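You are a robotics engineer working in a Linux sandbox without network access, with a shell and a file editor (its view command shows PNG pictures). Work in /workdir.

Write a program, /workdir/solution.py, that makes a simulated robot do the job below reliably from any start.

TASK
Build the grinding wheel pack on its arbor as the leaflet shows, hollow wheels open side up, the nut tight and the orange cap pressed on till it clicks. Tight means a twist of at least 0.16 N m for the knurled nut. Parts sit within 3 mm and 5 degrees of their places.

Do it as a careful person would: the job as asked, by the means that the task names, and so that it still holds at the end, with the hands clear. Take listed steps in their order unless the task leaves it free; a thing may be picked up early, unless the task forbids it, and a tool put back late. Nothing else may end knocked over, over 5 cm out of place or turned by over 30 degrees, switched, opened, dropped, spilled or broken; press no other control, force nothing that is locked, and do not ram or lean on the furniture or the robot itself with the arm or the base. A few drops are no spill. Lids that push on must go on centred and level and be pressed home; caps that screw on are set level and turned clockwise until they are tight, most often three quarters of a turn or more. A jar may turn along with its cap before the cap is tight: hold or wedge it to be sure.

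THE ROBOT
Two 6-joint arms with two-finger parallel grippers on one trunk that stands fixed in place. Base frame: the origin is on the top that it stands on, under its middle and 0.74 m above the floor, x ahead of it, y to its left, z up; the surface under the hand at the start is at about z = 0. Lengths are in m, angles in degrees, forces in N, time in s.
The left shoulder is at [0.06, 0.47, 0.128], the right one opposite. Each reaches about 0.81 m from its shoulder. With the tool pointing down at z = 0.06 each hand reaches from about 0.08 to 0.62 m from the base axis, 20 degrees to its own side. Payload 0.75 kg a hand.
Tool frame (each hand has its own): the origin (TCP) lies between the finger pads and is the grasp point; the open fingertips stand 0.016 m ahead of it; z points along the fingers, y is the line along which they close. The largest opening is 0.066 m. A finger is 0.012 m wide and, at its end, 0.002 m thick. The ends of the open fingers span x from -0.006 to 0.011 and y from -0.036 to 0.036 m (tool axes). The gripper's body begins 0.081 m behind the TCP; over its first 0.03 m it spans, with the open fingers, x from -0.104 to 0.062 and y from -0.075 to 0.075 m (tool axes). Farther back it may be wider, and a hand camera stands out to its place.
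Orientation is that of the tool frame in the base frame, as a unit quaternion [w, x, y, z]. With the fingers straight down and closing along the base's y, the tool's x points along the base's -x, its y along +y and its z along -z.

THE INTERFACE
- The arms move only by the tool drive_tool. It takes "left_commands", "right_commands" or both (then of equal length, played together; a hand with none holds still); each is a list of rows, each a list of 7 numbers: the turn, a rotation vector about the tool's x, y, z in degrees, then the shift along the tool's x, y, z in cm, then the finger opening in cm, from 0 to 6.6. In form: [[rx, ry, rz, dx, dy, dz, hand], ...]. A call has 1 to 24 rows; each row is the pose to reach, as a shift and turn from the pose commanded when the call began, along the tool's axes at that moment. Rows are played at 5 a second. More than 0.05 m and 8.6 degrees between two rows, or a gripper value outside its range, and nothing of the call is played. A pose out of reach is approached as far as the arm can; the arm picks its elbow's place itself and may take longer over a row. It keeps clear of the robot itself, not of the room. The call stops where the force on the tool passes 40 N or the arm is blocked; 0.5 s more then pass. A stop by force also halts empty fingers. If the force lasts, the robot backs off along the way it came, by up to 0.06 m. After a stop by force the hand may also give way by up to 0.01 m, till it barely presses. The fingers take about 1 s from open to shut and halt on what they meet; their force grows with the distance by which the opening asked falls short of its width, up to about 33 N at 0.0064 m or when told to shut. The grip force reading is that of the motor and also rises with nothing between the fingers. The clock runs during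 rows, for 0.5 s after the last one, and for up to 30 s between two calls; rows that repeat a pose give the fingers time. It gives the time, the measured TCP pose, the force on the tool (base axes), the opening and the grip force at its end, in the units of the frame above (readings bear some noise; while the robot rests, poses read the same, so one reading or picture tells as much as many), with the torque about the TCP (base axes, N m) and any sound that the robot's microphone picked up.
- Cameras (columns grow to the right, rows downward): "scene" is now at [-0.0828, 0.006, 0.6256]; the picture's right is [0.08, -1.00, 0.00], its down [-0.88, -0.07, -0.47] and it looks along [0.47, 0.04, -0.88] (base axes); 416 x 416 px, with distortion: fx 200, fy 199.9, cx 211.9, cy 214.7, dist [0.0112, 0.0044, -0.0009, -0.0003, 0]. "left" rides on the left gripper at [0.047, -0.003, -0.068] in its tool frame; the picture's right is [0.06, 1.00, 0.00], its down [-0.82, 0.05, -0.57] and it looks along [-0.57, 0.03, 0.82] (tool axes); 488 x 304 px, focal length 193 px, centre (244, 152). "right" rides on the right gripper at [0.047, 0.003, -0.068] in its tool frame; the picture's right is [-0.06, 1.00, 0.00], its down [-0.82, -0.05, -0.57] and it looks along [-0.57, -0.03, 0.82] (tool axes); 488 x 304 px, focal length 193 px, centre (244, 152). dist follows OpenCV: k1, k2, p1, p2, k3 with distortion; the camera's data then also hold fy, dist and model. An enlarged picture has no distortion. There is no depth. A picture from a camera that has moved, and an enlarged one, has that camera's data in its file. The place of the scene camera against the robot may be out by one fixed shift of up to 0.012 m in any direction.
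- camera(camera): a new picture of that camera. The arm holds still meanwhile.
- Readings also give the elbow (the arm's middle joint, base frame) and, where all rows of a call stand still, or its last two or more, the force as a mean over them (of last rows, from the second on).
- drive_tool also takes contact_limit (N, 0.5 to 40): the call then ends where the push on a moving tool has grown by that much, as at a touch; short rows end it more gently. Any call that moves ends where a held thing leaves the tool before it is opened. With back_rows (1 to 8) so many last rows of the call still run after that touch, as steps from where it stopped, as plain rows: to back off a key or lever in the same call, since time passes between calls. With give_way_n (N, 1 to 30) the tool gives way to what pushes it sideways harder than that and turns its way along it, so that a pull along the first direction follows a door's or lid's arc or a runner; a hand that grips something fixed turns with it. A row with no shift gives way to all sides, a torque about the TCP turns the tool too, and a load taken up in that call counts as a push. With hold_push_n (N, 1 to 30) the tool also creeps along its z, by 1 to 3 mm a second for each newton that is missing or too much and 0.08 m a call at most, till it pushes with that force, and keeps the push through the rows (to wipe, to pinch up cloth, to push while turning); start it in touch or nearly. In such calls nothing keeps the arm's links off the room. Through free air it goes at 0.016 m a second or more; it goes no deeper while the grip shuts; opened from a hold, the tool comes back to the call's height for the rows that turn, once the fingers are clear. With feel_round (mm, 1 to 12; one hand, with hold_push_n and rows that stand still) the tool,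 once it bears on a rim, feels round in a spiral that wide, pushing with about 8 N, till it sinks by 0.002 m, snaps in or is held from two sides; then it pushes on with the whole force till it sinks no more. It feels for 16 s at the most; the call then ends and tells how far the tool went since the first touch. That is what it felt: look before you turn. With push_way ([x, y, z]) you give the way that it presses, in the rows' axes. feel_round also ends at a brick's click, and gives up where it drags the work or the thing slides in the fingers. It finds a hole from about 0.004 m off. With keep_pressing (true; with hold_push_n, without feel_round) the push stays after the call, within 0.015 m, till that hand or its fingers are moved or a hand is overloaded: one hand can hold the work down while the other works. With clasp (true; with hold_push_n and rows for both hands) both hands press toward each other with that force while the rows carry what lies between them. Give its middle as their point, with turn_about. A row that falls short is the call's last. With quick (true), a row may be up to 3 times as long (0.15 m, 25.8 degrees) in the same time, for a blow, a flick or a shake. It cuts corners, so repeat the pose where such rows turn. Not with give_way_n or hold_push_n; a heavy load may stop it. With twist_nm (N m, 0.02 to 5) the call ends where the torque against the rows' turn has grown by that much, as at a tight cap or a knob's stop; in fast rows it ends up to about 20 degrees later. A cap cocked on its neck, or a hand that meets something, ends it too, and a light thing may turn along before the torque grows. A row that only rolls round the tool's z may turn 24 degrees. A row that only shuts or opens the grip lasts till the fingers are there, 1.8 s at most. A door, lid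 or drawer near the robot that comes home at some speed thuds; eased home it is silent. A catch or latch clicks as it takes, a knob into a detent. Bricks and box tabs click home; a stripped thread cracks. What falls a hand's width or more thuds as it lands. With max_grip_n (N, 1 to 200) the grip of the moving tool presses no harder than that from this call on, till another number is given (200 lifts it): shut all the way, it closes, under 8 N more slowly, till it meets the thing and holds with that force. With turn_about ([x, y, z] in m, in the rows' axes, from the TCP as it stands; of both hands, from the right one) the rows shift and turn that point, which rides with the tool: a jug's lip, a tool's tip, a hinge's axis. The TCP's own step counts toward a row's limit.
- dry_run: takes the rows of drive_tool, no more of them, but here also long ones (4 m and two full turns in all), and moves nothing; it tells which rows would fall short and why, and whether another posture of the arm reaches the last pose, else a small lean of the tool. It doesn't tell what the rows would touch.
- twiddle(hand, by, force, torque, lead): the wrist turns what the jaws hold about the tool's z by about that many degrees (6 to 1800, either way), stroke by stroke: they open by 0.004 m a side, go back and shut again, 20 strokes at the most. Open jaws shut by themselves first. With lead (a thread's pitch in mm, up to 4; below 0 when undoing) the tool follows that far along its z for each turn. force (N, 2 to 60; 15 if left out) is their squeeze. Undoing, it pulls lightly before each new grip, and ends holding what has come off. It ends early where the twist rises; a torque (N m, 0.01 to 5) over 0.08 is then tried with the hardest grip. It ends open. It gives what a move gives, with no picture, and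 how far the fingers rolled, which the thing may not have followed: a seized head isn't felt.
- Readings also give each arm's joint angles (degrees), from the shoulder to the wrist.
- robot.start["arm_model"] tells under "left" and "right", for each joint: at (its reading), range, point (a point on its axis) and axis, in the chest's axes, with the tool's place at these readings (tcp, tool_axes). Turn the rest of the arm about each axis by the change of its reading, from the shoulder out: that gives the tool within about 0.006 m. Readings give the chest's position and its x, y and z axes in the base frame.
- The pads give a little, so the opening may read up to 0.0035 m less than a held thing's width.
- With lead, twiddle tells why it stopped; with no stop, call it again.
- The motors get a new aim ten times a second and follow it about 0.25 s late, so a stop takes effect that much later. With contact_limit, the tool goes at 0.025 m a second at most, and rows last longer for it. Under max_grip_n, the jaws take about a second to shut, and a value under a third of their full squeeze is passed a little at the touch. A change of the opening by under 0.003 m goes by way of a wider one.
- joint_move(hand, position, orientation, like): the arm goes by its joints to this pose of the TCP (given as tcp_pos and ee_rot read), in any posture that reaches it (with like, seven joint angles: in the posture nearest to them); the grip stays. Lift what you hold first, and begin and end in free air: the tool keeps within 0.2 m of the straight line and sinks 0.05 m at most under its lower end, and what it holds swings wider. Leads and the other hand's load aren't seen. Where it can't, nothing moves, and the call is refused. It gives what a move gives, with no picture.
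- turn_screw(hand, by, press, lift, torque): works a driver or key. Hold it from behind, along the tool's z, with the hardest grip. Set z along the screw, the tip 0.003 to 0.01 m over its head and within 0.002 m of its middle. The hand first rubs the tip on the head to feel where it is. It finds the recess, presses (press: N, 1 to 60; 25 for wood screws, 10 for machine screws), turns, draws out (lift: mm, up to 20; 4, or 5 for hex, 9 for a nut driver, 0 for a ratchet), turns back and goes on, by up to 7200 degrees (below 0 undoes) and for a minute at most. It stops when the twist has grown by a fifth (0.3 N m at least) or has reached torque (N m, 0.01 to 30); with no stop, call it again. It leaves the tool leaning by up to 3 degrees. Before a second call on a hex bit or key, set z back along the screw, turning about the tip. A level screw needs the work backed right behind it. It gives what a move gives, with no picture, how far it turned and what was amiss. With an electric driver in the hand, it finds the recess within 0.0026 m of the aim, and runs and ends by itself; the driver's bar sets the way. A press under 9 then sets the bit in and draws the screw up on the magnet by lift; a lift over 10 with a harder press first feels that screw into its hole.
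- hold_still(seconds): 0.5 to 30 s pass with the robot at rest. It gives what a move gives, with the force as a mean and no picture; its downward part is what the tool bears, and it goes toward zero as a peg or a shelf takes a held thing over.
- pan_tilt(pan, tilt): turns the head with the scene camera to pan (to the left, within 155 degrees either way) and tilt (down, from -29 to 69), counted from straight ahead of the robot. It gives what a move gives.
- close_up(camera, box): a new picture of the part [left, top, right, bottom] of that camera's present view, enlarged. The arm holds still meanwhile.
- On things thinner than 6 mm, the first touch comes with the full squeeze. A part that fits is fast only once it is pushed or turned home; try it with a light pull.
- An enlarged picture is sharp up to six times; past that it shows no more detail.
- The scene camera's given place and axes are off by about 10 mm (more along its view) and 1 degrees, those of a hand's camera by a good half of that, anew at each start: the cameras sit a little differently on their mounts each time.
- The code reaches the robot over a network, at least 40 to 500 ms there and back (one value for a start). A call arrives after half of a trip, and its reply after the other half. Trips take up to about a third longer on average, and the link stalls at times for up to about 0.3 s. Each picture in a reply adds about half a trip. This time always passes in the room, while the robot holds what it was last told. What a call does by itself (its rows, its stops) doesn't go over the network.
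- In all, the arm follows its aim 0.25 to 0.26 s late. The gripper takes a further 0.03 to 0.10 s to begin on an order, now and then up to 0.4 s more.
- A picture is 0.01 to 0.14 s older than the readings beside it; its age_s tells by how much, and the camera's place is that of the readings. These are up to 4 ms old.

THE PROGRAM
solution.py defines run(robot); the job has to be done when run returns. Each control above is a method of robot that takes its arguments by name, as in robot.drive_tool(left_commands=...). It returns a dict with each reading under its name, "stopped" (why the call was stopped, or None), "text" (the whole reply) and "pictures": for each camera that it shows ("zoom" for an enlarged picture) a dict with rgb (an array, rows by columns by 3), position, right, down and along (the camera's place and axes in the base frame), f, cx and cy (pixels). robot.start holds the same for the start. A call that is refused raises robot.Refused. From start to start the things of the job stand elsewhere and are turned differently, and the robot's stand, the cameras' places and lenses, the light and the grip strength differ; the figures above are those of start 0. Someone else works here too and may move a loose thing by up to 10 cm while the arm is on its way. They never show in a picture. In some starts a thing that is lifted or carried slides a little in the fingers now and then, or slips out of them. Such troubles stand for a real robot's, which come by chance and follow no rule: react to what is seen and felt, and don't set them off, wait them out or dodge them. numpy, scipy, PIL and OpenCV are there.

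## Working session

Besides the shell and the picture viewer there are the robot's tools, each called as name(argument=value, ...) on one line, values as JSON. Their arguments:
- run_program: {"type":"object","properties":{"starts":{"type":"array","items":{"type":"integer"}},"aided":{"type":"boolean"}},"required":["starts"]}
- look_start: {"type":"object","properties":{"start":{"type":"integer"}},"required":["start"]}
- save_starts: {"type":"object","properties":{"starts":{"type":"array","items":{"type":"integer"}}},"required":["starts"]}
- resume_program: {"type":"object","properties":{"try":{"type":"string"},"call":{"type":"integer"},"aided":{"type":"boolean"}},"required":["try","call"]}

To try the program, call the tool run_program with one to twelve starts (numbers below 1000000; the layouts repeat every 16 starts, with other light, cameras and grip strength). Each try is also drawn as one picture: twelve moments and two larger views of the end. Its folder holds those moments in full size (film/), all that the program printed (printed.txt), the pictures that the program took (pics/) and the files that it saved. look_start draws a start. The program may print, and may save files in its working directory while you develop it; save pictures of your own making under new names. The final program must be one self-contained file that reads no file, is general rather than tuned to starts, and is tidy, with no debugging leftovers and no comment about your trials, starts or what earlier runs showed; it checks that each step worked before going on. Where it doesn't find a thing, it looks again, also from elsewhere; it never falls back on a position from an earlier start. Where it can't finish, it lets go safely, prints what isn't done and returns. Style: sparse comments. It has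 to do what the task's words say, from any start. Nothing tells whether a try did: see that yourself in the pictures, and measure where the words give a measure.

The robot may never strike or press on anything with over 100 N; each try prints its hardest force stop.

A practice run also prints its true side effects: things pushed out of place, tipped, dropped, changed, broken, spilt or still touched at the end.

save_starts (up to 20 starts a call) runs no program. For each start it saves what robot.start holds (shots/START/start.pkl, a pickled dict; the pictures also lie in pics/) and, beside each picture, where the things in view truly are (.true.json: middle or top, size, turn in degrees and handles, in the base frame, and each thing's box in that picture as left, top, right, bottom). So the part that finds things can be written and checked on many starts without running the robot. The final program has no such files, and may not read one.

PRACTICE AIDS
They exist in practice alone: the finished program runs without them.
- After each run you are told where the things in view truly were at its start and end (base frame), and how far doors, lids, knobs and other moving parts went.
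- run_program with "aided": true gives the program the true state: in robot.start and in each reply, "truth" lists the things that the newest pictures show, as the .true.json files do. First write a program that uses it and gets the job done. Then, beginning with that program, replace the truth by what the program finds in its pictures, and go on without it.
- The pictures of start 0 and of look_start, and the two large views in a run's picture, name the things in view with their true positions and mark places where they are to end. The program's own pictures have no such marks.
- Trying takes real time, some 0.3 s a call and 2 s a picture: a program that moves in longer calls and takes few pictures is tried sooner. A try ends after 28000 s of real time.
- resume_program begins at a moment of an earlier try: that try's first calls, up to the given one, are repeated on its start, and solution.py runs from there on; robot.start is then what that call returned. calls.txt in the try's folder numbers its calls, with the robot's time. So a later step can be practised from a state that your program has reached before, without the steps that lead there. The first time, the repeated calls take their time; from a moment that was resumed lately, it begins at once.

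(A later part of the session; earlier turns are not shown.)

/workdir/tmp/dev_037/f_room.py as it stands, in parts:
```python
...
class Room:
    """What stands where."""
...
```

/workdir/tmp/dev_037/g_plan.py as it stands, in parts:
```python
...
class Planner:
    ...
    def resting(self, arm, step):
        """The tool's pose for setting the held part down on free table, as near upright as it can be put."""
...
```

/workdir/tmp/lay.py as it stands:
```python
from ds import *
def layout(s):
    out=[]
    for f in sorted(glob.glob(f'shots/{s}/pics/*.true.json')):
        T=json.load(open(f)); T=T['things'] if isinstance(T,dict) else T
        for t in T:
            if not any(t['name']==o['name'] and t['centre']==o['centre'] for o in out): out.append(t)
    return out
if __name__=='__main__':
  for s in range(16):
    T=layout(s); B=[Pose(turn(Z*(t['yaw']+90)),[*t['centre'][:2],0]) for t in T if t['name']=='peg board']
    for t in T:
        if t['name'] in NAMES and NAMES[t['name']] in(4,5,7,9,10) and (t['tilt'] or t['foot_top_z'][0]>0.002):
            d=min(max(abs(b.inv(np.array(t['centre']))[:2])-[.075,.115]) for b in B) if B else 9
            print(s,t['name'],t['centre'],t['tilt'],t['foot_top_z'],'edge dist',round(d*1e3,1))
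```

```bash
cd /workdir; cat dev/d_arm.py; cat tmp/drops.py; cat tmp/full.py
```

```text
from c_models import *  # DEV
from dbg import note, shot, keep  # DEV

OPEN = 0.066


class Trouble(Exception):
    pass


def camera_pose(picture):
    axes = np.array([picture["right"], picture["down"], picture["along"]]).T
    return Pose(Rotation.from_matrix(axes).as_matrix(), picture["position"])


def facing_down(yaw, lean=0):
    return turn(Z * yaw) @ DOWN @ turn(-Y * lean)


def enlarged(robot, camera, lens, local, radius):
    """A close-up of what lies within the radius of a point in the camera's frame."""
    size = np.array(lens["rgb"].shape[1::-1])
    depth = max(local[2], 0.02)
    half = size / 2 * np.clip(2 * lens["f"] * radius / depth / size[1], 1 / 6, 1)
    middle = np.clip(lens["f"] * local[:2] / depth + [lens["cx"], lens["cy"]], half, size - half)
    box = [int(round(v)) for v in (*(middle - half), *(middle + half))]
    return robot.close_up(camera=camera, box=box)["pictures"]["zoom"]


class Arm:
    """One arm with its hand and camera. Poses are true ones: the readings less the joints' offsets."""
    JOINTS = [0, 1, 3, 4, 5, 6]

    def __init__(self, robot, side):
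        self.robot, self.side, self.sign = robot, side, 1 if side == "left" else -1
        model = robot.start["arm_model"][side]
        chest = Pose(np.array(robot.start["chest axes"]).T, robot.start["chest position"])
        self.rest, self.limits = np.array(model["at"])[self.JOINTS], np.array(model["range"])[self.JOINTS]
        self.points = chest(np.array(model["point"])[self.JOINTS])
        self.axes = unit(np.array(model["axis"])[self.JOINTS] @ chest.R.T)
        self.rest_tool = chest @ Pose(Rotation.from_matrix(np.array(model["tool_axes"]).T).as_matrix(), model["tcp"])
        self.shoulder, self.home = self.points[1], Pose(DOWN, [0.27, self.sign * 0.46, 0.22])
        self.offsets, self.slack, self.aim, self.load, self.sounds = np.zeros(6), np.zeros(6), OPEN, None, ""
        self.read(robot.start)
        self.lens = robot.start["pictures"][side]
        self.mount = self.stated_mount = self.pose.inv @ camera_pose(self.lens)

    def chain(self, joints):
        """The tool's pose at these joint angles, the Jacobian, and the joints' places."""
        link, points, axes = Pose(), [], []
        for R, point, axis in zip(turn(self.axes * (joints - self.rest)[:, None]), self.points, self.axes):
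            points.append(link(point))
            axes.append(link.R @ axis)
            link = link @ Pose(R, point - R @ point)
        tool = link @ self.rest_tool
        return tool, np.vstack([np.cross(axes, tool.p - points).T, np.transpose(axes)]), points

    def heading(self, point):
        return np.degrees(np.arctan2(*(point - self.shoulder)[1::-1]))

    def solve(self, pose, joints=None):
        """The joint angles for a pose, near the given ones or else with the elbow up; None out of reach."""
        if joints is None:
            heading = self.heading(pose.p - 0.2 * pose.z)
            yaw = np.degrees(np.arctan2(-pose.R[0, 1], pose.R[1, 1]))
            joints = np.array([-self.sign * heading, 0, 90, 0, 80, self.sign * ((yaw - heading + 180) % 360 - 180)])
        for _ in range(25):
            tool, jacobian, _ = self.chain(joints)
            miss = np.r_[pose.p - tool.p, np.radians(turn_of(pose.R @ tool.R.T))]
            if abs(miss).max() < 2e-5:
                return joints
            step = np.degrees(np.linalg.solve(jacobian.T @ jacobian + 1e-6 * np.eye(6), jacobian.T @ miss))
            joints = joints + step * min(1, 20 / abs(step).max())
        return None

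    def reach(self, pose):
        """The joint angles for a pose that lies well within the arm's range, else None."""
        if norm(pose.p - 0.2 * pose.z - self.shoulder) < 0.59:
            joints = self.solve(pose)
            if joints is not None and self.allows(joints):
                return joints

    def reach_any(self, poses):
        return next((joints for joints in map(self.reach, poses) if joints is not None), None)

    def allows(self, joints):
        inside = abs(joints - self.limits.mean(1)) < np.ptp(self.limits, axis=1) / 2 - 7
        return inside.all() and joints[2] > 28 and abs(joints[3]) < 100 and joints[4] > 14

    @staticmethod
    def strain(joints):
        """How awkward a posture is."""
        return (0.15 * max(55 - joints[2], 0) + 0.15 * max(joints[2] - 142, 0) + 0.15 * max(35 - joints[4], 0)
                + 0.015 * abs(joints[3]) + 0.008 * abs(joints[5]))

    def read(self, reply):
        self.reply = reply
        self.sounds += str(reply.get("heard") or "")
        if reply.get("heard"): note('   heard', reply["heard"])  # DEV
        w, x, y, z = reply[self.side + "_ee_rot"]
        self.joints = np.array(reply[self.side + "_joint angles"])[self.JOINTS]
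        self.note_pose(Pose(Rotation.from_quat([x, y, z, w]).as_matrix(), reply[self.side + "_tcp_pos"]))
        self.opening = reply[self.side + "_opening"]
        self.force, self.torque = np.array(reply[self.side + "_ft_force"]), np.array(reply[self.side + "_ft_torque"])

    def note_pose(self, stated):
        joints = self.solve(stated, self.joints)
        self.joints = self.joints if joints is None else joints

    @property
    def pose(self):
        return self.chain(self.posture)[0]

    @property
    def posture(self):
        return self.joints + self.offsets

    @property
    def parked(self):
        return norm(self.pose.p - self.home.p) < 0.04

    def play(self):
        """Half of the band in which each joint sticks, in degrees."""
        return np.array([0.27, 1.5 * norm((self.pose.p - self.shoulder)[:2]), 0.5, 0.15, 0.2, 0.15])

    def drive(self, poses, **options):
        rows = [[*map(float, turn_of(pose.R)), *map(float, pose.p * 100), float(self.aim * 100)] for pose in poses]
        self.read(self.robot.drive_tool(**{self.side + "_commands": rows}, **options))
        return self.reply["stopped"]

    def follow(self, path, **options):
        """Drives through these poses, leading each joint by its play. Tells why it stopped, if it did."""
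        path = list(path)
        while path:
            play, before, slack = self.play(), self.joints, self.slack
            origin = self.chain(before + slack)[0].inv
            joints, turning, rows = before, before, [Pose()]
            while path and len(rows) < 21:
                joints = self.solve(path.pop(0), joints + self.offsets)
                if joints is None:
                    raise Trouble("a pose is out of reach")
                joints = joints - self.offsets
                moves = abs(joints - turning) > 0.08
                slack = np.where(moves, np.sign(joints - turning) * play, slack)
                turning = np.where(moves, joints, turning)
                rows += between(rows[-1], origin @ self.chain(joints + slack)[0], 0.047, 8)
            stopped = self.drive(rows[1:], **options)
            self.slack = np.clip(slack + (0 if stopped else joints - self.joints), -play, play)
            moved = (abs(self.joints - before) > 0.15) & ((self.joints - before) * slack > 0)
            self.slack = np.where(moved, slack, self.slack)
            if stopped:
                note('   stopped', stopped[:90])  # DEV
                return stopped

    def move(self, target, step=0.025, **options):
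        """A straight move."""
        return self.follow(between(self.pose, target, step, 5, eased), **options)

    def arc(self, first, last):
        """The postures of an even swing between two."""
        way = norm(self.chain(first)[0].p - self.chain(last)[0].p)
        return [first + (last - first) * s for s in eased(max(way / 0.03, abs(last - first).max() / 6))]

    def settle(self, target, across=1 * MM, along=2 * MM, tries=5, way=Z):
        """Moves until the tool is within these distances of the target, across and along the way."""
        for left in range(tries, -1, -1):
            miss = self.pose.p - target.p
            if norm(np.cross(miss, way)) < across and abs(miss @ way) < along \
                    and norm(turn_of(self.pose.R @ target.R.T)) < 1.2:
                return True
            if not left or self.move(target):
                return False
            note('   settle', (self.pose.p - target.p) / MM, turn_of(self.pose.R @ target.R.T), self.force)  # DEV

    def nudge(self, by):
        return self.drive([Pose(p=by @ self.pose.R)])

    def ease(self):
        """Takes back a downward push, so that the hand won't spring on when it lets go."""
        for _ in range(6):
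            if self.force[2] > 4:
                self.nudge(Z * min(self.force[2], 20) * MM)

    def roll(self, degrees, pace=23.5, **options):
        steps = np.linspace(0, degrees, int(abs(degrees) / pace) + 2)[1:]
        return self.drive([Pose(turn(Z * step)) for step in steps], **options)

    def fingers(self, opening):
        self.aim = min(opening, OPEN)
        self.drive([Pose()] * 2)

    def spans(self, part):
        """Whether the shut fingers stand as far apart as the part is wide."""
        return abs(self.opening + 1 * MM - 2 * part.radius) < 4 * MM

    def snap(self, picture):
        self.note_pose(camera_pose(picture) @ self.stated_mount.inv)
        tool = self.pose
        view = View(picture, tool @ self.mount)
        for side in (1, -1):
            points = finger_points(self.opening, side)
            for near, far in ((16, -3), (-3, -24), (-24, -42)):
                piece = points[(points[:, 2] < (near + 1) * MM) & (points[:, 2] > (far - 1) * MM)]
                view.free[view.silhouette(tool(piece), 3)] = 0
        return view

    def look(self, point, radius):
        return self.snap(enlarged(self.robot, self.side, self.lens, (self.pose @ self.mount).inv(point), radius))

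    def find_mount(self):
        """Finds how the camera truly sits, from the fingertips in its picture."""
        picture = enlarged(self.robot, self.side, self.lens, Z * 0.09, 0.042)
        view, fingers = View(picture, self.stated_mount), Fingers(self.opening)
        light = np.clip((view.image.max(2) - 0.2) / 0.15, 0, 1)
        outline = View(dict(picture, rgb=np.uint8(np.dstack([light] * 3) * 200 + 30)), view.pose)
        shifts = shifts_round(view, Z * 16 * MM, 22 * MM, 1.5 * MM, np.arange(-22, 23, 2) * MM)
        seen = Pose(p=shifts[scan(outline, fingers, Pose(), shifts, view.f / 96).argmax()])
        seen = refine(outline, fingers, seen, [4, 3, 2, 2], (20 * MM, 0.5))
        seen = refine(view, fingers, seen, [1.5, 1, 1, 1], (20 * MM, 2), prior=Pose())
        self.mount = self.first_mount = seen.inv @ self.stated_mount
        note('mount', self.side, seen.p / MM, turn_of(seen.R), match(view, fingers, seen)[0])  # DEV
        return match(view, fingers, seen)[0] > 0.6


def eased(steps):
    """Shares of a way of so many steps, with a gentle start and end."""
    if steps <= 2:
        return np.linspace(0, 1, int(np.ceil(max(steps, 1))) + 1)[1:]
    speed = np.r_[0.5, np.ones(int(np.ceil(steps)) - 1), 0.5]
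    return np.cumsum(speed) / speed.sum()


def between(start, end, step, degrees, spacing=lambda steps: np.linspace(0, 1, int(steps) + 2)[1:]):
    spin = turn_of(end.R @ start.R.T)
    shares = spacing(max(norm(end.p - start.p) / step, norm(spin) / degrees))
    return [Pose(turn(spin * s) @ start.R, start.p + (end.p - start.p) * s) for s in shares]


def calibrate(arms, sightings, arbor, yaw):
    """Fits the joints' offsets and the arbor's place to the hands' sightings of the arbor."""
    spread = np.tile([0.6, 0.7, 0.7, 1.5, 1.5, 3, 0.5, 0.5, 0.5, 0.5, 0.5, 0.5], 2)

    def unpack(values):
        for arm, own in zip(arms, values[3:].reshape(2, 12)):
            arm.offsets, arm.mount = own[:6], Pose(turn(own[6:9]), own[9:] * MM) @ arm.first_mount
        return Pose(turn(Z * values[2]), [values[0] * MM, values[1] * MM, 0])

    def misfit(values):
        place, misses = unpack(values), [values[3:] / spread, [(values[2] - yaw) / 0.3]]
        for arm, joints, seen in sightings:
            seen = arm.chain(joints + arm.offsets)[0] @ arm.mount @ seen
            misses += [(seen(Z * 0.1) - place(Z * 0.1)) / (0.6 * MM), turn_of(seen.R @ place.R.T) / 0.25]
        return np.concatenate(misses)

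    fit = least_squares(misfit, np.r_[arbor.p[:2] / MM, yaw, np.zeros(24)], loss="soft_l1", max_nfev=25)
    note('calibrated', fit.x[:3], fit.x[3:15], fit.x[15:], 'worst', abs(fit.fun[25:]).max())  # DEV
    return unpack(fit.x)


class Head:
    def __init__(self, robot):
        self.robot, self.lens, self.error = robot, robot.start["pictures"]["scene"], Pose()

    def look(self, point, radius):
        picture = enlarged(self.robot, "scene", self.lens, (self.error @ camera_pose(self.lens)).inv(point), radius)
        return View(picture, self.error @ camera_pose(picture))
import sys; sys.path.insert(0,'/workdir/dev')
from h_job import *
from dbg import Logged, save_job, keep_views
import traceback
def run(robot):
    job=Job(Logged(robot)); keep_views(job)
    rng=np.random.default_rng(int(abs(robot.start['left_tcp_pos'][0])*1e4)); done=set()
    follow=getattr(Arm,'follow0',None) or Arm.follow; Arm.follow0=follow
    def myfollow(arm,path,**o):
        path=list(path)
        if arm.load and job.step not in done and len(path)>5 and not o and sys._getframe(1).f_code.co_name=='swing':
            done.add(job.step)
            if rng.random()<0.6:
                k=int(rng.integers(1,max(2,len(path)*2//3))); follow(arm,path[:k]); note('DROP',arm.load.part.name,arm.pose.p/MM)
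                arm.fingers(arm.opening+0.008); arm.fingers(0); return 'left'
        return follow(arm,path,**o)
    Arm.follow=myfollow
    try:
        job.build(); print('done')
    except Exception as e:
        note(traceback.format_exc()); print('FAILED',job.step,repr(e))
    save_job(job)
import sys; sys.path.insert(0,'/workdir/dev')
from h_job import *
from dbg import Logged, save_job, keep_views
import traceback
def run(robot):
    job=Job(Logged(robot)); keep_views(job)
    try:
        job.build(); print('done')
    except Exception as e:
        note(traceback.format_exc()); print('FAILED',job.step,repr(e))
    save_job(job)
```

```bash
cd /workdir; cat dev/e_find.py; cat dev/c_models.py; cat dev/dbg.py; cat tmp/sum.sh
```

```text
from d_arm import *  # DEV

FLAT = (np.array([20, 20, 0.1]) * MM, [0.05, 0.05, 10])  # the slack of what lies flat on the table
SURE, FAIR, FAINT, TRACE = 0.52, 0.4, 0.3, 0.24  # grades of likeness


def directions(count):
    """Directions spread evenly from straight up to straight down."""
    index = np.arange(count) + 0.5
    up = 1 - 2 * index / count
    return np.c_[np.sqrt(1 - up ** 2)[:, None] * np.c_[np.cos(2.4 * index), np.sin(2.4 * index)], up]


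def on_table(point):
    return -0.085 < point[0] < 0.62 and abs(point[1]) < 0.56


def grid(*lines):
    return np.stack(np.meshgrid(*lines), -1).reshape(-1, len(lines))


def search(view, shape, poses, shifts, blur):
    """These poses, each under its best shift, the best first."""
    scans = [(scan(view, shape, pose, shifts, blur), pose) for pose in poses]
    return [pose.shifted(shifts[scores.argmax()]) for scores, pose in sorted(scans, key=lambda s: -s[0].max())]


def find_leaflet(view):
    poses = [Pose(turn(Z * yaw), [0.42, y, 0]) for yaw in np.arange(-24, 25, 2) for y in (-0.1, 0.1)]
    shifts = grid(np.arange(-0.16, 0.16, 0.006), np.arange(-0.1, 0.1, 0.006), [0])
    fits = [refine(view, LEAFLET, pose, [3, 2, 2, 1.5, 1], (FLAT[0] + 3 * MM, np.add(FLAT[1], 1)))
            for pose in search(view, LEAFLET, poses, shifts, 2)[:5]]
    return max(fits, key=lambda pose: match(view, LEAFLET, pose)[0])


def find_boards(view):
    spots = view.on_level(np.argwhere(view.free >= 0)[:, ::-1] + 0.5, 0.01).reshape(*view.free.shape, 3)
    wood = np.uint8(view.tint("wood") * (abs(spots[..., 1]) < 0.5) * (abs(spots[..., 0] - 0.25) < 0.3))
    wood = cv2.morphologyEx(cv2.morphologyEx(wood, cv2.MORPH_OPEN, np.ones((5, 5))), cv2.MORPH_CLOSE, np.ones((5, 5)))
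    count, labels = cv2.connectedComponents(wood)
    boards = []
    for label in range(1, count):
        middle, size, yaw = cv2.minAreaRect(np.float32(spots[labels == label][:, :2]))
        if max(size) > 0.17 and min(size) > 0.1:
            pose = Pose(turn(Z * (yaw + 90 * (size[0] > size[1]))), [*middle, 0])
            boards.append(refine(view, BOARD, pose, [4, 3, 2, 1.5, 1], FLAT))
    return boards


def find_arbor(view, shape, guess, reach, depth, tilt, yaw):
    """The match and pose of the arbor, sought so many degrees round a guess."""
    middle = guess(Z * 0.04)
    turns = grid(*(np.linspace(-limit, limit, 2 * int(np.ceil(limit / 4)) + 1) for limit in (tilt, tilt, yaw)))
    shifts = shifts_round(view, middle, reach, max(3 * view.pixel_size(middle), reach / 14),
                          np.linspace(-depth, depth, 2 * int(np.ceil(depth / (8 * MM))) + 1))
    poses = search(view, shape, [guess.turned(R, middle) for R in turn(turns)], shifts, 3)[:5]
    fits = [refine(view, shape, pose, [5, 4, 3, 3, 2, 2, 1.5, 1, 1]) for pose in poses]
    return max(((match(view, shape, pose)[0], pose) for pose in fits), key=lambda fit: fit[0])


def spots_of(view, part):
    """Round things of a part's colour in a picture, as (appeal, pixel)."""
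    radius = part.radius / view.pixel_size(view.on_level(view.size / 2, 0.01))
    field = view.field(1.0) * view.free[..., None]
    roundness = cv2.GaussianBlur(norm(field, axis=2), (0, 0), 0.7 * radius) \
        - norm(cv2.GaussianBlur(field, (0, 0), 0.7 * radius), axis=2)
    tinted = cv2.GaussianBlur(view.tint(part.colour) * view.free, (0, 0), 0.7 * radius)
    appeal = roundness * radius * tinted * view.free
    spots = []
    while len(spots) < 12 and appeal.max() > 0.08:
        spots.append((appeal.max(), np.array(np.unravel_index(appeal.argmax(), appeal.shape)[::-1])))
        cv2.circle(appeal, tuple(map(int, spots[-1][1])), int(1.5 * radius), 0, -1)
    return spots


def likeness(view, part, pose, screen=None):
    """How well the part at this pose explains the picture, by its edges all round and its colour: 0 to 1."""
    points, tangents = visible(view, part.shape, pose, screen)
    uv, normal = view.lines(pose(points), tangents @ pose.R.T)
    free = sample(view.free, uv)[:, 0]
    inside = view.silhouette(pose(part.hull)) & (view.free > 0)
    if screen and part is not CAP:  # the arbor's shaft stands before it
        inside &= ~view.silhouette(np.vstack([point + circle(9 * MM, 16) for point in (pose.p, screen[1](Z * TIP))]))
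    if inside.sum() < 30 or free.sum() < 0.3 * len(free) + 10:
        return 0
    support = view.support(uv, normal, 1.0) * free
    sector = np.int32((np.arctan2(*(uv - view.project(pose.p)).T) + np.pi) * 4 / np.pi) % 8
    shares = np.sort((np.bincount(sector, support, 8) + 0.5) / (np.bincount(sector, free, 8) + 1.5))
    edges = (support.sum() / free.sum() + shares[:3].mean()) / 2
    edges *= min(free.sum() / len(part.shape.edges(np.array([0.1, 0, 0.2]))[0]) / 0.8, 1) ** 0.4
    tint = view.tint(part.colour)
    colour, pixels = min(tint[inside].mean() / 0.45, 1), part.radius / view.pixel_size(pose.p)
    if part.colour != "steel" and not screen:
        around = view.silhouette(pose(part.hull), 0.3 * pixels + 2) & (view.free > 0)
        colour *= tint[inside].sum() / max(tint[around].sum(), 1)
    if part.colour in ("black", "steel") and pixels > 30:
        least = 0.3 if screen and part.colour == "black" else 0.6
        colour = least + (1 - least) * colour  # from close by, metal mirrors the lamps and what lies round it
    ends = np.stack([view.project(pose(points + way * 1.8 * MM * tangents)) for way in (1, -1)], 1)
    drawn = cv2.polylines(np.zeros(inside.shape, np.uint8), np.int32(ends * 8 - 4), False, 1, 3, shift=3) > 0
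    explained, strength = drawn[inside], norm(view.field(1.0)[inside], axis=1)
    if part is NUT:  # its knurl shows as stripes along the axis
        across = view.lines(pose.p, pose.z)[1]
        explained |= view.support(np.argwhere(inside)[:, ::-1] + 0.5, across, 1.0) > 0.8 * np.minimum(strength, 1)
    strength *= np.minimum(view.strength[inside] / (4 * view.floor), 1)
    return edges * colour * (strength[explained].sum() / max(strength.sum(), 1e-6)) ** 0.3


def fit_part(view, part, point, reach, depth=0.0, tilted=True):
    """The likeness and pose of a part that lies within reach of a point."""
    size = view.pixel_size(point)
    blur = int(np.clip(round(part.radius / size / 11), 2, 5))
    slack = (max(depth, 2 * MM) * 2, 20)
    shifts = shifts_round(view, point, reach, max(blur * size * 1.2, reach / 12),
                          np.linspace(-depth, depth, 2 * int(np.ceil(depth / (8 * MM))) + 1))
    axes = (Z, -Z) if part.hollow else (Z,)
    poses = search(view, part.shape, [upright(point, axis) for axis in axes], shifts, blur)
    if tilted:
        axes = [axis for axis in directions(150) if part.hollow or axis[2] > 0]
        shifts = shifts_round(view, point, reach, max(blur * size * 1.2, reach / 8))
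        poses += search(view, part.shape, [upright(point, axis) for axis in axes], shifts, blur)[:8]
    fits = [refine(view, part.shape, pose, [1.5 * blur, blur, blur, 2, 1.5, 1, 1], slack) for pose in poses]
    return max(((likeness(view, part, pose), pose) for pose in fits), key=lambda fit: fit[0])


def same_end(part, pose, before):
    """Takes a part whose ends look alike to point as it did before, or else upward."""
    way = before.z if abs(pose.z @ before.z) > 0.8 else Z
    return pose if part.hollow or pose.z @ way >= 0 else pose @ Pose(DOWN)


def right_end(view, part, pose):
    """Turns the cap's pose end for end where the picture bears that out; its open end scores a little less."""
    if part is not CAP:
        return pose
    fits = [locate(view, CAP.shape, way, 3 * MM, 4 * MM, (5 * MM, 8)) for way in (pose, pose @ Pose(DOWN))]
    kept, turned = (likeness(view, CAP, fit) - 0.02 * np.sign(fit.z @ (view.pose.p - fit.p)) for fit in fits)
    return fits[1] if turned > max(kept + 0.03, TRACE) else pose


def rivalry(view, part, pose):
    """The likeness of the likeliest other thing that could be taken for the part at this pose."""
    tilted = abs(pose.z[2]) < 0.97
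    scores = [fit_part(view, other, pose.p, 8 * MM, 6 * MM, tilted)[0] for other in set(PACK)
              if other is not part and other.colour == part.colour]
    if part.colour == PEG.colour:
        scores.append(fit_part(view, PEG, view.on_level(view.project(pose.p), 15 * MM), 8 * MM, 0, False)[0])
    return max(scores, default=0)


def overlap(part, point, other, place):
    return norm((point - place)[:2]) < 0.7 * (part.radius + other.radius)


def find_parts(views, parts):
    """What these views show of the parts, as (likeness, part, pose), the likeliest first and one to a place."""
    spots = []
    for part in {*parts, PEG}:
        seen = [(appeal * min(1, (view.size / 2 - abs(uv - view.size / 2)).min() / 50), view, view.on_level(uv, 0.016))
                for view in views for appeal, uv in spots_of(view, part)]
        own = []
        for _, view, point in sorted(seen, key=lambda spot: -spot[0]):
            if on_table(point) and all(norm(point - other) > part.radius for _, _, other in own):
                own.append((part, view, point))
        spots += own[:30 if part.colour == "steel" else 4]
    fits = [(*fit_part(view, part, point, 0.6 * part.radius + 3 * MM, 0, False), part) for part, view, point in spots]
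    for part in set(parts):
        taken = [(kind, pose.p) for score, pose, kind in fits if score > (0.4 if kind is PEG else SURE)]
        if part.hollow or sum(kind is part for kind, _ in taken) < parts.count(part):
            open_spots = [(view, point) for kind, view, point in spots if kind is part
                          and not any(other is not part and overlap(part, point, other, at) for other, at in taken)]
            fits += [(*fit_part(view, part, point, 0.6 * part.radius + 3 * MM), part) for view, point in open_spots[:8]]
    kept = []
    for score, pose, part in sorted(fits, key=lambda fit: -fit[0]):
        if score > TRACE and not any(overlap(part, pose.p, other, place.p) for _, other, place in kept):
            kept.append((score, part, pose))
    return [fit for fit in kept if fit[1] is not PEG]
from b_fit import *  # DEV


class Fingers:
    """The outline of both fingertips at an opening, in the tool frame."""
    LINES = [((8.4, 0, 16), (-1.4, 0, 16), 10, 0.15, 0.85),
             ((-1.4, 0, 16), (-16.1, 4.1, -24), 24, 0.05, 1),
             ((8.4, 1.85, 16), (12.4, 10.75, -4), 20, 0.08, 1)]

    def __init__(self, opening):
        points, tangents = [], []
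        for side in (1, -1):
            for a, b, count, first, last in self.LINES:
                a, b = ((np.array(end) * MM + Y * opening / 2) * [1, side, 1] for end in (a, b))
                points.append(a + (b - a) * np.linspace(first, last, count)[:, None])
                tangents.append(np.tile(unit(b - a), (count, 1)))
        self.outline = np.vstack(points), np.vstack(tangents)

    def edges(self, eye):
        return self.outline


def finger_points(opening, side):
    sections = np.array([(-72, -31, 28, 4, 28), (-52, -26, 26, 4, 28), (-24, -16.1, 16.4, 3, 20),
                         (16, -1.4, 8.4, 0, 1.9)])
    z = np.array([16, 12, 8, 3, -3, -10, -17, -24, -33, -42, -52, -62, -72])
    x0, x1, y0, y1 = (np.interp(z, sections[:, 0], column) for column in sections.T[1:])
    points = np.vstack([np.c_[x, y, z] for x in (x0, (x0 + x1) / 2, x1) for y in (y0, y1)])
    return (points * MM + Y * opening / 2) * [1, side, 1]


def circle(radius, count):
    way = np.linspace(0, 2 * np.pi, count, endpoint=False)
    return np.c_[np.cos(way), np.sin(way), 0 * way] * radius


class Frame:
    """A closed run of straight edges, by its corners in mm."""

    def __init__(self, *corners):
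        self.corners = np.array(corners) * MM
        sides = np.roll(self.corners, -1, 0) - self.corners
        along = np.linspace(0.03, 0.97, 60)[:, None, None]
        self.outline = (self.corners + along * sides).swapaxes(0, 1).reshape(-1, 3), unit(sides).repeat(60, 0)

    def edges(self, eye):
        return self.outline


BOARD = Frame((75, 115, 10), (75, -115, 10), (-75, -115, 10), (-75, 115, 10))
LEAFLET = Frame((0, 210, 2), (0, -210, 2), (152, -210, 265), (152, 210, 265))
PEGS = np.array([(x, y, 18) for x in (-40, 40) for y in (-80, 0, 80)]) * MM


def ring(radius, height, bore=10.25, marks=()):
    top = [(bore, height / 2 - 1)] + [(r, height / 2) for r in (bore + 1, *marks, radius)]
    return top + [(r, -z) for r, z in top[::-1]] + top[:1]


def bowl(height, floor, base, band):
    low, high = -height / 2, height / 2
    return [(10.25, low + 1), (10.25, low + 7), (11.25, low + 8), (floor, low + 8), (24.75, high), (28, high),
            (28, high - band), (base, low), (11.25, low), (10.25, low + 1)]


class Part:
    def __init__(self, name, outline, colour, hollow=False, sided=False):
        self.name, self.outline, self.colour = name, np.array(outline, float), colour
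        self.hollow, self.sided = hollow, hollow or sided  # sided: it matters which end is up
        self.shape = Shape(outline)
        self.radius, self.height = self.shape.radius * MM, 2 * self.shape.high * MM
        self.rise = 8 * MM if hollow else self.height
        rim = [self.outline[self.outline[:, 1] * side > -0.1] for side in (1, -1)]
        rim = np.unique([c for half in rim for c in half if c[0] >= 0.7 * self.shape.radius], axis=0)
        self.hull = np.vstack([circle(r, 16) + Z * z for r, z in rim]) * MM


POINTED = [(10.25, 4), (11.25, 5), (21.5, 5), (23.5, 5), (28, 0), (23.5, -5), (21.5, -5), (11.25, -5), (10.25, -4),
           (10.25, 4)]
SPACER = Part("short spacer", ring(14.7, 10), "steel")
NUT = Part("knurled nut", ring(14.7, 20, 8.25), "steel", sided=True)
CAP = Part("orange cap", [(0, 8), (9, 8), (11, 6), (11, -8), (9.1, -8), (8.1, -7), (8.1, 5), (0, 5)], "orange", True)
PACK = [Part("back flange", ring(20.6, 9), "black"),
        Part("flat wheel", ring(27, 10, marks=[21.5]), "green"),
        SPACER,
        Part("pointed wheel", POINTED, "yellow"),
        Part("long spacer", ring(15, 19), "yellow"),
        Part("dish wheel", bowl(14, 17.5, 20, 2), "blue", True),
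        SPACER,
        Part("cup wheel", bowl(20, 18, 22, 3.5), "red", True),
        Part("clamp collar", ring(16.1, 9), "black"),
        NUT, CAP]
PEG = Part("peg", [(0, 8), (6, 8), (6, 3), (13.3, 3), (13.3, -3), (0, -3)], "steel")
SEAT, SHOULDER, TIP = 44 * MM, 134 * MM, 168 * MM
THREAD = 10 * MM  # how far the nut screws down from where it comes to rest


def seat_of(step):
    """The height of a part's foot in the finished pack."""
    return TIP - 7.5 * MM if PACK[step] is CAP else SEAT + sum(part.rise for part in PACK[:step])


class Arbor(Shape):
    """The arbor on its foot plate, with so many parts of the pack on it."""
    OUTLINE = [(0, 10), (32, 10), (32, 26), (19, 26), (19, 30.7), (22.2, 30.7), (22.2, 36), (17, 36), (17, 38.7),
               (22.2, 38.7), (22.2, 44), (10, 44), (10, 131.7), (8, 134.2), (8, 166), (6.25, 167.8), (0, 167.8)]

    def __init__(self, steps=0):
        stack = [part.outline + [0, (seat_of(i) + part.height / 2) / MM] for i, part in enumerate(PACK[:steps])]
        super().__init__(self.OUTLINE, *stack, faint=[(32, 26), (19, 26), (19, 30.7), (17, 36), (17, 38.7)])

    @staticmethod
    @lru_cache(None)
    def after(steps):
        return Arbor(steps)

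    def edges(self, eye):
        points, tangents = [], []
        along = np.linspace(-0.92, 0.92, 24)[:, None]
        for out, way, half, length in ((X, Y, 45, 50), (-X, Y, 45, 50), (Y, X, 50, 45), (-Y, X, 50, 45)):
            points.append(out * half + way * length * along + Z * (0.4 if eye @ out / MM > half + 3 else 8.2))
            tangents.append(way + 0 * along)
        spokes = circle(1, 10)
        for screw in ((36, 41), (36, -41), (-36, 41), (-36, -41)):
            for radius, height in ((2.15, 12.1), (4.55, 10.6)):
                points.append(spokes * radius + [*screw, height])
                tangents.append(np.cross(Z, spokes))
        points, tangents = np.vstack(points) * MM, np.vstack(tangents)
        seen = ~self.hides(points, eye)
        body = super().edges(eye)
        return np.vstack([body[0], points[seen]]), np.vstack([body[1], tangents[seen]])
import pickle, sys, os, time, cv2, numpy as np
np.set_printoptions(precision=1,suppress=True,linewidth=220)
class S: f=None; n=0; calls=0; t=0; robot=None; on=True
def note(*a):
    if S.f is None: S.f=open('out.txt','w') if S.robot else sys.stdout
    print(f'[{S.calls} {S.t:.0f}s]',*[round(float(x),2) if isinstance(x,(float,np.floating)) else x for x in a],file=S.f,flush=True)
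def shot(name,view,*things):
    if not S.robot: return
    from b_fit import visible
    sc=2
    im=cv2.resize(view.rgb[...,::-1],None,fx=sc,fy=sc,interpolation=cv2.INTER_CUBIC)
    fr=cv2.resize(view.free,None,fx=sc,fy=sc); cs,_=cv2.findContours(np.uint8(fr<0.5),cv2.RETR_LIST,cv2.CHAIN_APPROX_SIMPLE); cv2.drawContours(im,cs,-1,(255,255,0),1)
    for t in things:
        shape,pose=t[:2]; p,tg=visible(view,shape,pose,t[2] if len(t)>2 else None); uv,n=view.lines(pose(p),tg@pose.R.T); s=view.support(uv,n,1.0)
        for (u,v),q in zip(uv,s):
            if abs(u)<5000 and abs(v)<5000: cv2.circle(im,(int((u*sc-0.5)*16),int((v*sc-0.5)*16)),16,(0,255,0) if q>0.3 else (255,0,255),-1,cv2.LINE_AA,4)
    os.makedirs('dbg',exist_ok=True); S.n+=1
    cv2.imwrite(f'dbg/{S.calls:04d}_{name.replace(" ","_")}.jpg',im,[1,85])
def keep(name,obj):
    if not S.robot: return
    os.makedirs('keep',exist_ok=True); pickle.dump(obj,open(f'keep/{S.calls:04d}_{name.replace(" ","_")}.pkl','wb'))
class Logged:
    def __init__(s,robot):
        s.r=robot; s.start=robot.start; s.Refused=robot.Refused; s.f=open('log.pk','wb'); pickle.dump(('start',{},robot.start),s.f); S.robot=s; S.f=None; S.calls=0; s.truth=robot.start.get('truth')
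    def __getattr__(s,name):
        def f(**k):
            r=getattr(s.r,name)(**k); S.calls+=1; S.t=r.get('time_s',S.t)
            if 'truth' in r: s.truth=r['truth']
            q=dict(r)
            if q.get('pictures'): q['pictures']={a:{k2:v for k2,v in b.items() if k2!='rgb'} for a,b in q['pictures'].items()}
            pickle.dump((name,k,q),s.f); s.f.flush()
            return r
        return f
def load(run):
    f=open(run+'/log.pk','rb'); out=[]
    try:
        while 1: out.append(pickle.load(f))
    except EOFError: return out
def save_job(job):
    st=dict(step=job.step,arbor=job.room.arbor,leaflet=job.room.leaflet,boards=job.room.boards,pegs=job.room.pegs,err=job.head.error,
            things=[(t.part.name,t.pose) for t in job.room.things],
            arms=[dict(offsets=a.offsets,mount=a.mount,first_mount=a.first_mount,slack=a.slack,aim=a.aim,reply={k:v for k,v in a.reply.items() if k!='pictures'},joints=a.joints) for a in job.arms],calls=S.calls)
    keep('job',st); note('saved')
def load_job(robot,run,first=None,which=-1):
    import glob,h_job as J
    st=pickle.load(open(sorted(glob.glob(run+'/keep/*_job.pkl'))[which],'rb')); now=robot.start; robot.start=load(first or run)[0][2]; job=J.Job(robot); r=job.room
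    job.step=st['step']; r.arbor,r.leaflet,r.boards,r.pegs,job.head.error=st['arbor'],st['leaflet'],st['boards'],st['pegs'],st['err']; r.stack=J.Arbor.after(job.step)
    r.things=[J.Thing(next(p for p in J.PACK if p.name==n),P) for n,P in st['things']]
    for a,d in zip(job.arms,st['arms']):
        for k,v in d.items(): setattr(a,k,v)
        a.read(now)
    return job
def keep_views(job):
    import d_arm
    f=open('views.pk','wb')
    def wrap(cls):
        look=getattr(cls,'look0',None) or cls.look; cls.look0=look
        def mylook(s,point,radius):
            v=look(s,point,radius); fr=sys._getframe(1); fr=fr.f_back if fr.f_code.co_name.startswith('<') else fr; kind=fr.f_code.co_name; L=fr.f_locals; room=job.room
            d=dict(kind=kind,call=S.calls,step=job.step,arbor=room.arbor,boards=list(room.boards),pegs=list(room.pegs),leaflet=room.leaflet,
                   view=dict(png=cv2.imencode('.png',v.rgb)[1],f=v.f,cx=v.centre[0],cy=v.centre[1],R=v.pose.R,p=v.pose.p,free=np.packbits(v.free>0)))
            if 'thing' in L: d.update(part=L['thing'].part.name,pose=L['thing'].pose)
            if kind=='check_load': d.update(part=L['part'].name,pose=L['expected'])
            pickle.dump(d,f); f.flush(); return v
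        cls.look=mylook
    wrap(d_arm.Arm); wrap(d_arm.Head)
def views(run,kind=None):
    from b_fit import View,Pose
    f=open(run+'/views.pk','rb')
    while 1:
        try: d=pickle.load(f)
        except EOFError: return
        if kind and d['kind'] not in kind: continue
        w=d['view']; w['rgb']=cv2.imdecode(w['png'],1); v=View(w,Pose(w['R'],w['p'])); v.free=np.float32(np.unpackbits(w['free'])[:v.free.size].reshape(v.free.shape)); d['view']=v
        yield d
#!/bin/bash
# brief of runs
for r in "$@"; do echo "== $r"; grep -e TROUBLE -e DROP -e heard -e Error -e helped -e "set down" -e "stopped" -e STEP $r/out.txt | awk '/STEP/{s=$0;next}{if(s!=""){print s;s=""};print}' | cut -c1-130 | head -${N:-25}; tail -1 $r/out.txt; done
```

```bash
cd /workdir; grep -n -v "settle\|track\|rival" runs/042_start243/out.txt | awk '/STEP 10/{f=1} f' | head -90 | cut -c1-190
```

```text
479:[662 1034s] STEP 10 orange cap
480:[662 1034s]   grasp right lean 1.14 0.0 [ 51.8 -18.8 151.3  -1.2  48.3  -5.5]
481:[665 1044s]   inspect orange cap 0.76 0.22 alike 0.76 0.83
483:[665 1044s]     rested [ 168.  -336.5   18.2] 0.83 0.67
484:[665 1044s]   grasp right lean 0.83 0.0 [ 52.1 -20.5 152.6  -1.   47.6 -10.2]
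492:[674 1053s]   at grip [-1.1 -0.8 -0.3] [2.  1.3 0.9]
493:[675 1054s]   shut 20.8 [ 1.2 -0.9 10.3]
494:[678 1056s]   in hand 0.43 [ 1.7  0.7 10.5] 0.28 free 0.47 [ 1.7  0.7 10.4] 1.3 was [ 1.2 -0.  10.3] 20.8
495:[679 1058s] DROP orange cap [ 181.3 -296.4  112.8]
496:[680 1060s]    heard thud
497:[681 1062s] TROUBLE the arm was stopped on its way
498:[686 1068s] leaflet [ 339.5 -116.7   -0.4] 0.83 boards [array([ 148.1, -224.8,    0. ]), array([132.2, 185.1,   0. ])] 11
499:[698 1068s]   found orange cap 0.61 [ 234.8 -290.4   13. ] 139.9
500:[701 1079s]   on arbor 0.0 [ 0.6  0.3 -2.2] 0.15 at seat 0.0
501:[701 1079s]   grasp right lean 2.6 142.5 [  44.7   -3.6  137.9    2.4   47.5 -137.4]
502:[704 1086s]   inspect orange cap 0.54 142.05 alike 0.53 141.14
504:[704 1086s]     rested [ 232.3 -291.4   13. ] 141.14 0.49
505:[704 1086s]   grasp right lean 1.36 142.5 [  45.7   -4.6  139.     1.3   46.5 -135. ]
513:[713 1095s]   at grip [-0.9 -0.7 -0.2] [ 3.9  3.1 -1.4]
514:[714 1096s]   shut 21.0 [ 4.4 -0.8  8.8]
515:[717 1098s]   in hand 0.26 [4.6 1.9 8.9] 0.1 free 0.62 [4.5 0.7 9.2] 2.08 was [ 4.4 -0.   8.8] 21.0
516:[721 1109s]   set down [ 415.3 -421.    13.1] 101.72 [0.7 0.6 2.7]
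517:[723 1112s]   grasp right lean 10.78 112.5 [  2.6   9.  122.2  12.6  42.7 119.4]
518:[727 1122s]   inspect orange cap 0.4 96.37 alike 0.38 98.66
520:[727 1122s]     rested [ 406.4 -425.2   11.8] 98.66 0.27
521:[727 1122s]   grasp right lean 6.34 105.0 [  4.1   8.8 122.1   6.8  45.  126.8]
529:[736 1130s]   at grip [-0.1  1.9 -0.9] [ 1.1 -0.4  1.4]
530:[737 1132s]   shut 20.5 [1.7 1.4 7.6]
531:[740 1134s]   in hand 0.28 [0.6 1.6 6.7] 0.25 free 0.44 [-0.1  0.9  7.5] 1.93 was [1.7 0.  7.6] 20.5
532:[743 1139s]   set down [ 415.3 -419.1   12.6] 87.19 [ 1.1 -0.6  2.5]
533:[745 1142s]   grasp right lean 10.31 97.5 [  1.8  13.7 115.1  12.8  53.4  73.8]
534:[747 1143s]   inspect orange cap 0.43 92.27 alike 0.42 90.39
536:[747 1143s]     rested [ 413.1 -419.5   11.4] 90.39 0.36
537:[747 1143s]   grasp right lean 7.11 97.5 [  3.5  12.8 116.2   9.1  51.8  80.2]
543:[754 1150s]   at grip [ 0.6 -0.2 -0.2] [-0.4  0.   0.7]
544:[755 1152s]   shut 20.5 [ 4.6 -0.8  8.8]
545:[758 1154s]   in hand 0.4 [3.3 1.2 8.6] 0.09 free 0.42 [3.  0.9 9. ] 0.11 was [ 4.6 -0.   8.8] 20.5
546:[761 1157s]   set down [ 415.6 -419.8   11.8] 88.31 [ 0.8 -0.7  1.3]
547:[763 1160s]   grasp right lean 9.19 97.5 [  2.3  13.5 115.5  11.6  52.6  76.8]
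548:[765 1161s]   inspect orange cap 0.39 96.22 alike 0.49 90.84
550:[765 1161s]     rested [ 414.6 -421.3   11.2] 90.84 0.41
551:[765 1161s]   grasp right lean 6.66 97.5 [  3.5  13.1 115.9   8.5  51.8  80.4]
556:[771 1167s]   at grip [ 0.4 -0.4 -0.4] [ 6.4  0.5 -1.8]
557:[772 1169s]   shut 20.5 [2.6 0.2 8.9]
558:[775 1171s]   in hand 0.44 [1.5 0.8 9.3] 0.05 free 0.45 [1.5 0.9 9.3] 0.3 was [2.6 0.  8.9] 20.5
559:[778 1174s]   set down [ 415.6 -421.1   11.4] 87.35 [0.7 0.8 2.2]
560:[780 1178s] TROUBLE it can't be got over the arbor's tip
561:[784 1183s] leaflet [ 339.6 -116.6   -0.4] 0.83 boards [array([ 148.1, -224.8,    0. ]), array([132.2, 185.1,   0. ])] 11
562:[796 1183s]   found orange cap 0.49 [ 429.8 -426.2    7.1] 37.22
563:[796 1183s]   grasp right lean 9.09 37.5 [  1.6  15.  112.8  11.5  52.3   3.7]
564:[798 1192s]   inspect orange cap 0.47 88.89 alike 0.17 37.33
566:[798 1192s]     rested [ 418.8 -422.2   11.4] 88.89 0.33
567:[798 1192s]   grasp right lean 46.11 135.0 [ -14.7   25.3  110.6   44.5   72.  -137.4]
568:[801 1200s]   inspect orange cap 0.66 90.42 alike 0.66 90.3
570:[801 1200s]     rested [ 419.9 -426.4   11.1] 90.3 0.18
571:[801 1200s]   grasp right lean 44.7 135.0 [ -14.6   25.2  109.7   42.8   72.1 -136.9]
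579:[810 1208s]   at grip [-0.7  1.1 -0.4] [ 5.5 -1.8 -2.3]
580:[811 1210s]   shut 20.5 [ 3.9 -1.5  8. ]
581:[814 1211s]   in hand 0.56 [4.4 0.9 7.4] 0.22 free 0.21 [6.6 0.7 4.7] 92.66 was [ 3.9 -0.   8. ] 20.5
582:[817 1216s]   set down [ 415.9 -420.6   13.2] 89.27 [0.9 0.2 1.7]
583:[819 1219s]   grasp right lean 30.73 120.0 [ -7.4   7.1 132.1  50.4  35.2  79.1]
584:[822 1228s]   inspect orange cap 0.45 87.09 alike 0.57 91.2
586:[822 1228s]     rested [ 415.7 -429.6   11.5] 91.2 0.38
587:[822 1228s]   grasp right lean 36.3 127.5 [-12.8   9.7 132.2  58.8  40.5  63.1]
594:[830 1235s]   at grip [-0.  -0.7 -0.7] [ 3.7 -1.  -1.7]
595:[831 1236s]   shut 20.8 [3.5 0.1 9.1]
596:[834 1238s]   in hand 0.22 [3.1 2.4 8.6] 0.17 free 0.27 [2.8 0.5 9.1] 0.24 was [3.5 0.  9.1] 20.8
597:[837 1246s]   set down [ 413.5 -419.7   12. ] 87.08 [-1.7 -0.8  1.7]
598:[839 1248s]   grasp right lean 32.92 120.0 [-2.6 29.9 95.3 18.2 83.3 27.9]
599:[841 1250s]   inspect orange cap 0.55 90.45 alike 0.55 90.24
601:[841 1250s]     rested [ 415.7 -417.3   11.3] 90.24 0.47
602:[841 1250s]   grasp right lean 37.26 127.5 [-3.  33.  91.8 19.7 87.7 27. ]
607:[847 1256s]   at grip [ 0.3 -0.3  0. ] [-0.5 -0.6  1.1]
608:[848 1257s]   shut 20.5 [ 1.7 -0.6  7.6]
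609:[851 1259s]   in hand 0.34 [1.2 0.4 7.4] 0.08 free 0.35 [1.2 0.5 7.1] 1.28 was [ 1.7 -0.   7.6] 20.5
610:[854 1263s]   set down [ 416.2 -420.1   13.3] 87.93 [-5.5  0.7  0.9]
611:[856 1266s]   grasp right lean 32.07 120.0 [-2.4 29.7 95.  17.9 82.9 28.3]
612:[858 1267s]   inspect orange cap 0.55 90.5 alike 0.54 90.29
614:[858 1267s]     rested [ 417.9 -426.2   11. ] 90.29 0.39
615:[858 1267s]   grasp right lean 37.21 127.5 [-5.1 32.7 92.6 20.7 86.7 28.5]
619:[863 1272s]   at grip [ 0.8 -0.3 -0. ] [ 1.4 -0.3  2.1]
620:[864 1274s]   shut 20.5 [ 3.8 -0.7  9.5]
621:[867 1275s]   in hand 0.32 [3.5 0.6 9.3] 0.02 free 0.32 [3.7 0.9 8.8] 0.22 was [ 3.8 -0.   9.5] 20.5
622:[870 1279s]   set down [ 415.1 -419.4   11.8] 87.98 [1.6 0.4 1.2]
623:[872 1282s] TROUBLE it can't be got over the arbor's tip
624:[874 1285s]    stopped stopped in row 2 (right hand): the force on the tool passed its limit at 40 N (the reading
625:[876 1288s] leaflet [ 339.6 -116.7   -0.4] 0.83 boards [array([ 148.1, -224.8,    0. ]), array([132.2, 185.1,   0. ])] 11
626:[888 1288s]   found orange cap 0.58 [ 418.3 -418.    15. ] 88.9
627:[888 1288s]   grasp right lean 38.6 127.5 [  -3.2   32.7   91.4   20.5   89.3 -152.3]
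628:[891 1302s]   inspect orange cap 0.65 90.22 alike 0.46 87.34
```

```bash
cd /workdir
for r in runs/02[89]* runs/03[0159]* runs/04[02]*; do echo -n "$r "; grep calibrated $r/out.txt | tail -1 | sed 's/.*calibrated //' | cut -c1-24; done | head -40; cat tmp/t7.py | head -40
```

```text
runs/028_start32 [263.5  -5.2   0.9] [-1.
runs/028_start33 [166.2  -7.6   0.3] [ 0.
runs/028_start34 [119.6 -11.9   0.1] [-0.
runs/028_start35 [124.6  -9.9   0.4] [-0.
runs/028_start36 [213.   -8.6   0.4] [-0.
runs/028_start37 [271.7 -15.1  -0.4] [-0.
runs/028_start40 [117.4  -8.8   0. ] [ 0.
runs/028_start41 [218.8  41.6  -0.2] [-0.
runs/029_start38 [269.4  40.5  -0.1] [-1.
runs/029_start39 [166.7  -6.5   0.2] [-0.
runs/029_start42 [272.  -11.3  -0.2] [-0.
runs/029_start48 [264.7  -4.9   0.7] [-1.
runs/029_start56 [118.4  -9.9   0.5] [ 0.
runs/029_start63 [266.8  -5.9   0.2] [-0.
runs/030_start43 [216.3  -9.1   0.5] [-0.
runs/030_start44 [262.  -10.8  -0.1] [-0.
runs/030_start45 [267.   -8.7  -0.3] [-0.
runs/030_start46 [116.3  -9.7   0.3] [-0.
runs/030_start47 [267.3  -5.7   0.4] [-0.
runs/030_start49 [165.2  -8.2  -0. ] [ 0.
runs/031_start50 [120.4 -12.8  -0.1] [-1.
runs/031_start51 [125.   -9.8   0.1] [-0.
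runs/031_start62 [117.   -9.    0.2] [-0.
runs/031_start65 [167.4  -7.7   0.2] [ 0.
runs/031_start79 [266.6  -7.3   0.1] [-0.
runs/035_start101 [271.5 -12.8  -0.5] [-0.
runs/035_start117 [272.2 -11.6  -0.3] [-0.
runs/039_start207 [267.6  -5.9   0.7] [-0.
runs/039_start216 [117.8 -10.1   0.2] [ 0.
runs/039_start223 [266.1  -7.4   0. ] [-0.
runs/039_start224 [262.3  -7.2   0.5] [-0.
runs/040_start216 [117.8 -10.    0.2] [ 0.
runs/040_start232 [118.4  -8.9  -0.3] [ 0.
runs/040_start239 [265.9  -7.6  -0.1] [-0.
runs/042_start242 [119.5 -12.4   0.3] [-0.
runs/042_start243 [125.7  -8.5   0.2] [-1.
runs/042_start244 [214.7  -8.7  -0.2] [-0.
runs/042_start246 [269.7  41.8   0.3] [-1.
from ds import *
from g_plan import *
from lay import layout
import time, types
np.set_printoptions(precision=0)
def world(s):
    st=pickle.load(open(f'shots/{s}/start.pkl','rb')); robot=types.SimpleNamespace(start=st); arms=[Arm(robot,x) for x in('left','right')]
    run=glob.glob(f'runs/01[12]_start{s}')[0]; room=Room(); room.arbor=Pose(p=get(run,'arbor')[1]); v=scene_view(run); room.leaflet=find_leaflet(v)
    T=get(run,'truth')+layout(s); room.boards=[Pose(turn(Z*(t['yaw']+90)),[*t['centre'][:2],0]) for t in get(run,'truth') if t['name']=='peg board']; room.pegs=np.vstack([b(PEGS) for b in room.boards])
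    H={t['name']:h for t,z,h in get(run,'hover')}
    for t in T:
        if t['name'] in NAMES and not any(norm(o.pose.p-t['centre'])<0.01 for o in room.things):
            part=PACK[NAMES[t['name']]]; P=Pose(p=t['centre'])
            if t['tilt']: P=Pose(fit_part(mkview(H[t['name']]),part,P.p,0.015,0.008)[1].R,P.p)
            room.things.append(Thing(part,P))
    return room,arms
if __name__=='__main__':
  for s in map(int,sys.argv[1:]):
    room,arms=world(s); pl=Planner(room,arms); print('start',s,room.arbor.p/MM); t0=time.time()
    for step,part in enumerate(PACK):
        room.stack=Arbor.after(step); th=[t for t in room.things if t.part is part]
        if not th: print('  none',part.name); continue
        th=th[0]; g=pl.grasp(th,step)
        if g is None: print('  NO GRASP',part.name,th.pose.p/MM)
        else:
            c,arm,tool=g; load=Thing(part,tool.inv@th.pose); m=pl.mounting(arm,step,load); q=arm.reach(tool); room.things.remove(th)
            o=f'drop {((m[2]@load.pose).p[2]-seat_of(step)-part.height/2)/MM:.0f} {arm.reach(m[1])}' if m else 'REGRASP'
            if not m:
                arm.load=load; arm.joints=q; r=pl.resting(arm,step); o+=f' {r.p/MM} tilt {angle((r@load.pose).z,Z):.0f} {arm.reach(r)}'; arm.load=None
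            if c>8 or s==int(sys.argv[1]): print(f'  {part.name:14s} {c:.1f} {arm.side[0]} psi {angle(load.pose.z,-Z)*np.sign(-load.pose.z[0]):.0f} toolz {angle(tool.z,-Z):.0f} {q} hold {load.pose.p/MM}',o)
    print('  time',round(time.time()-t0))
```

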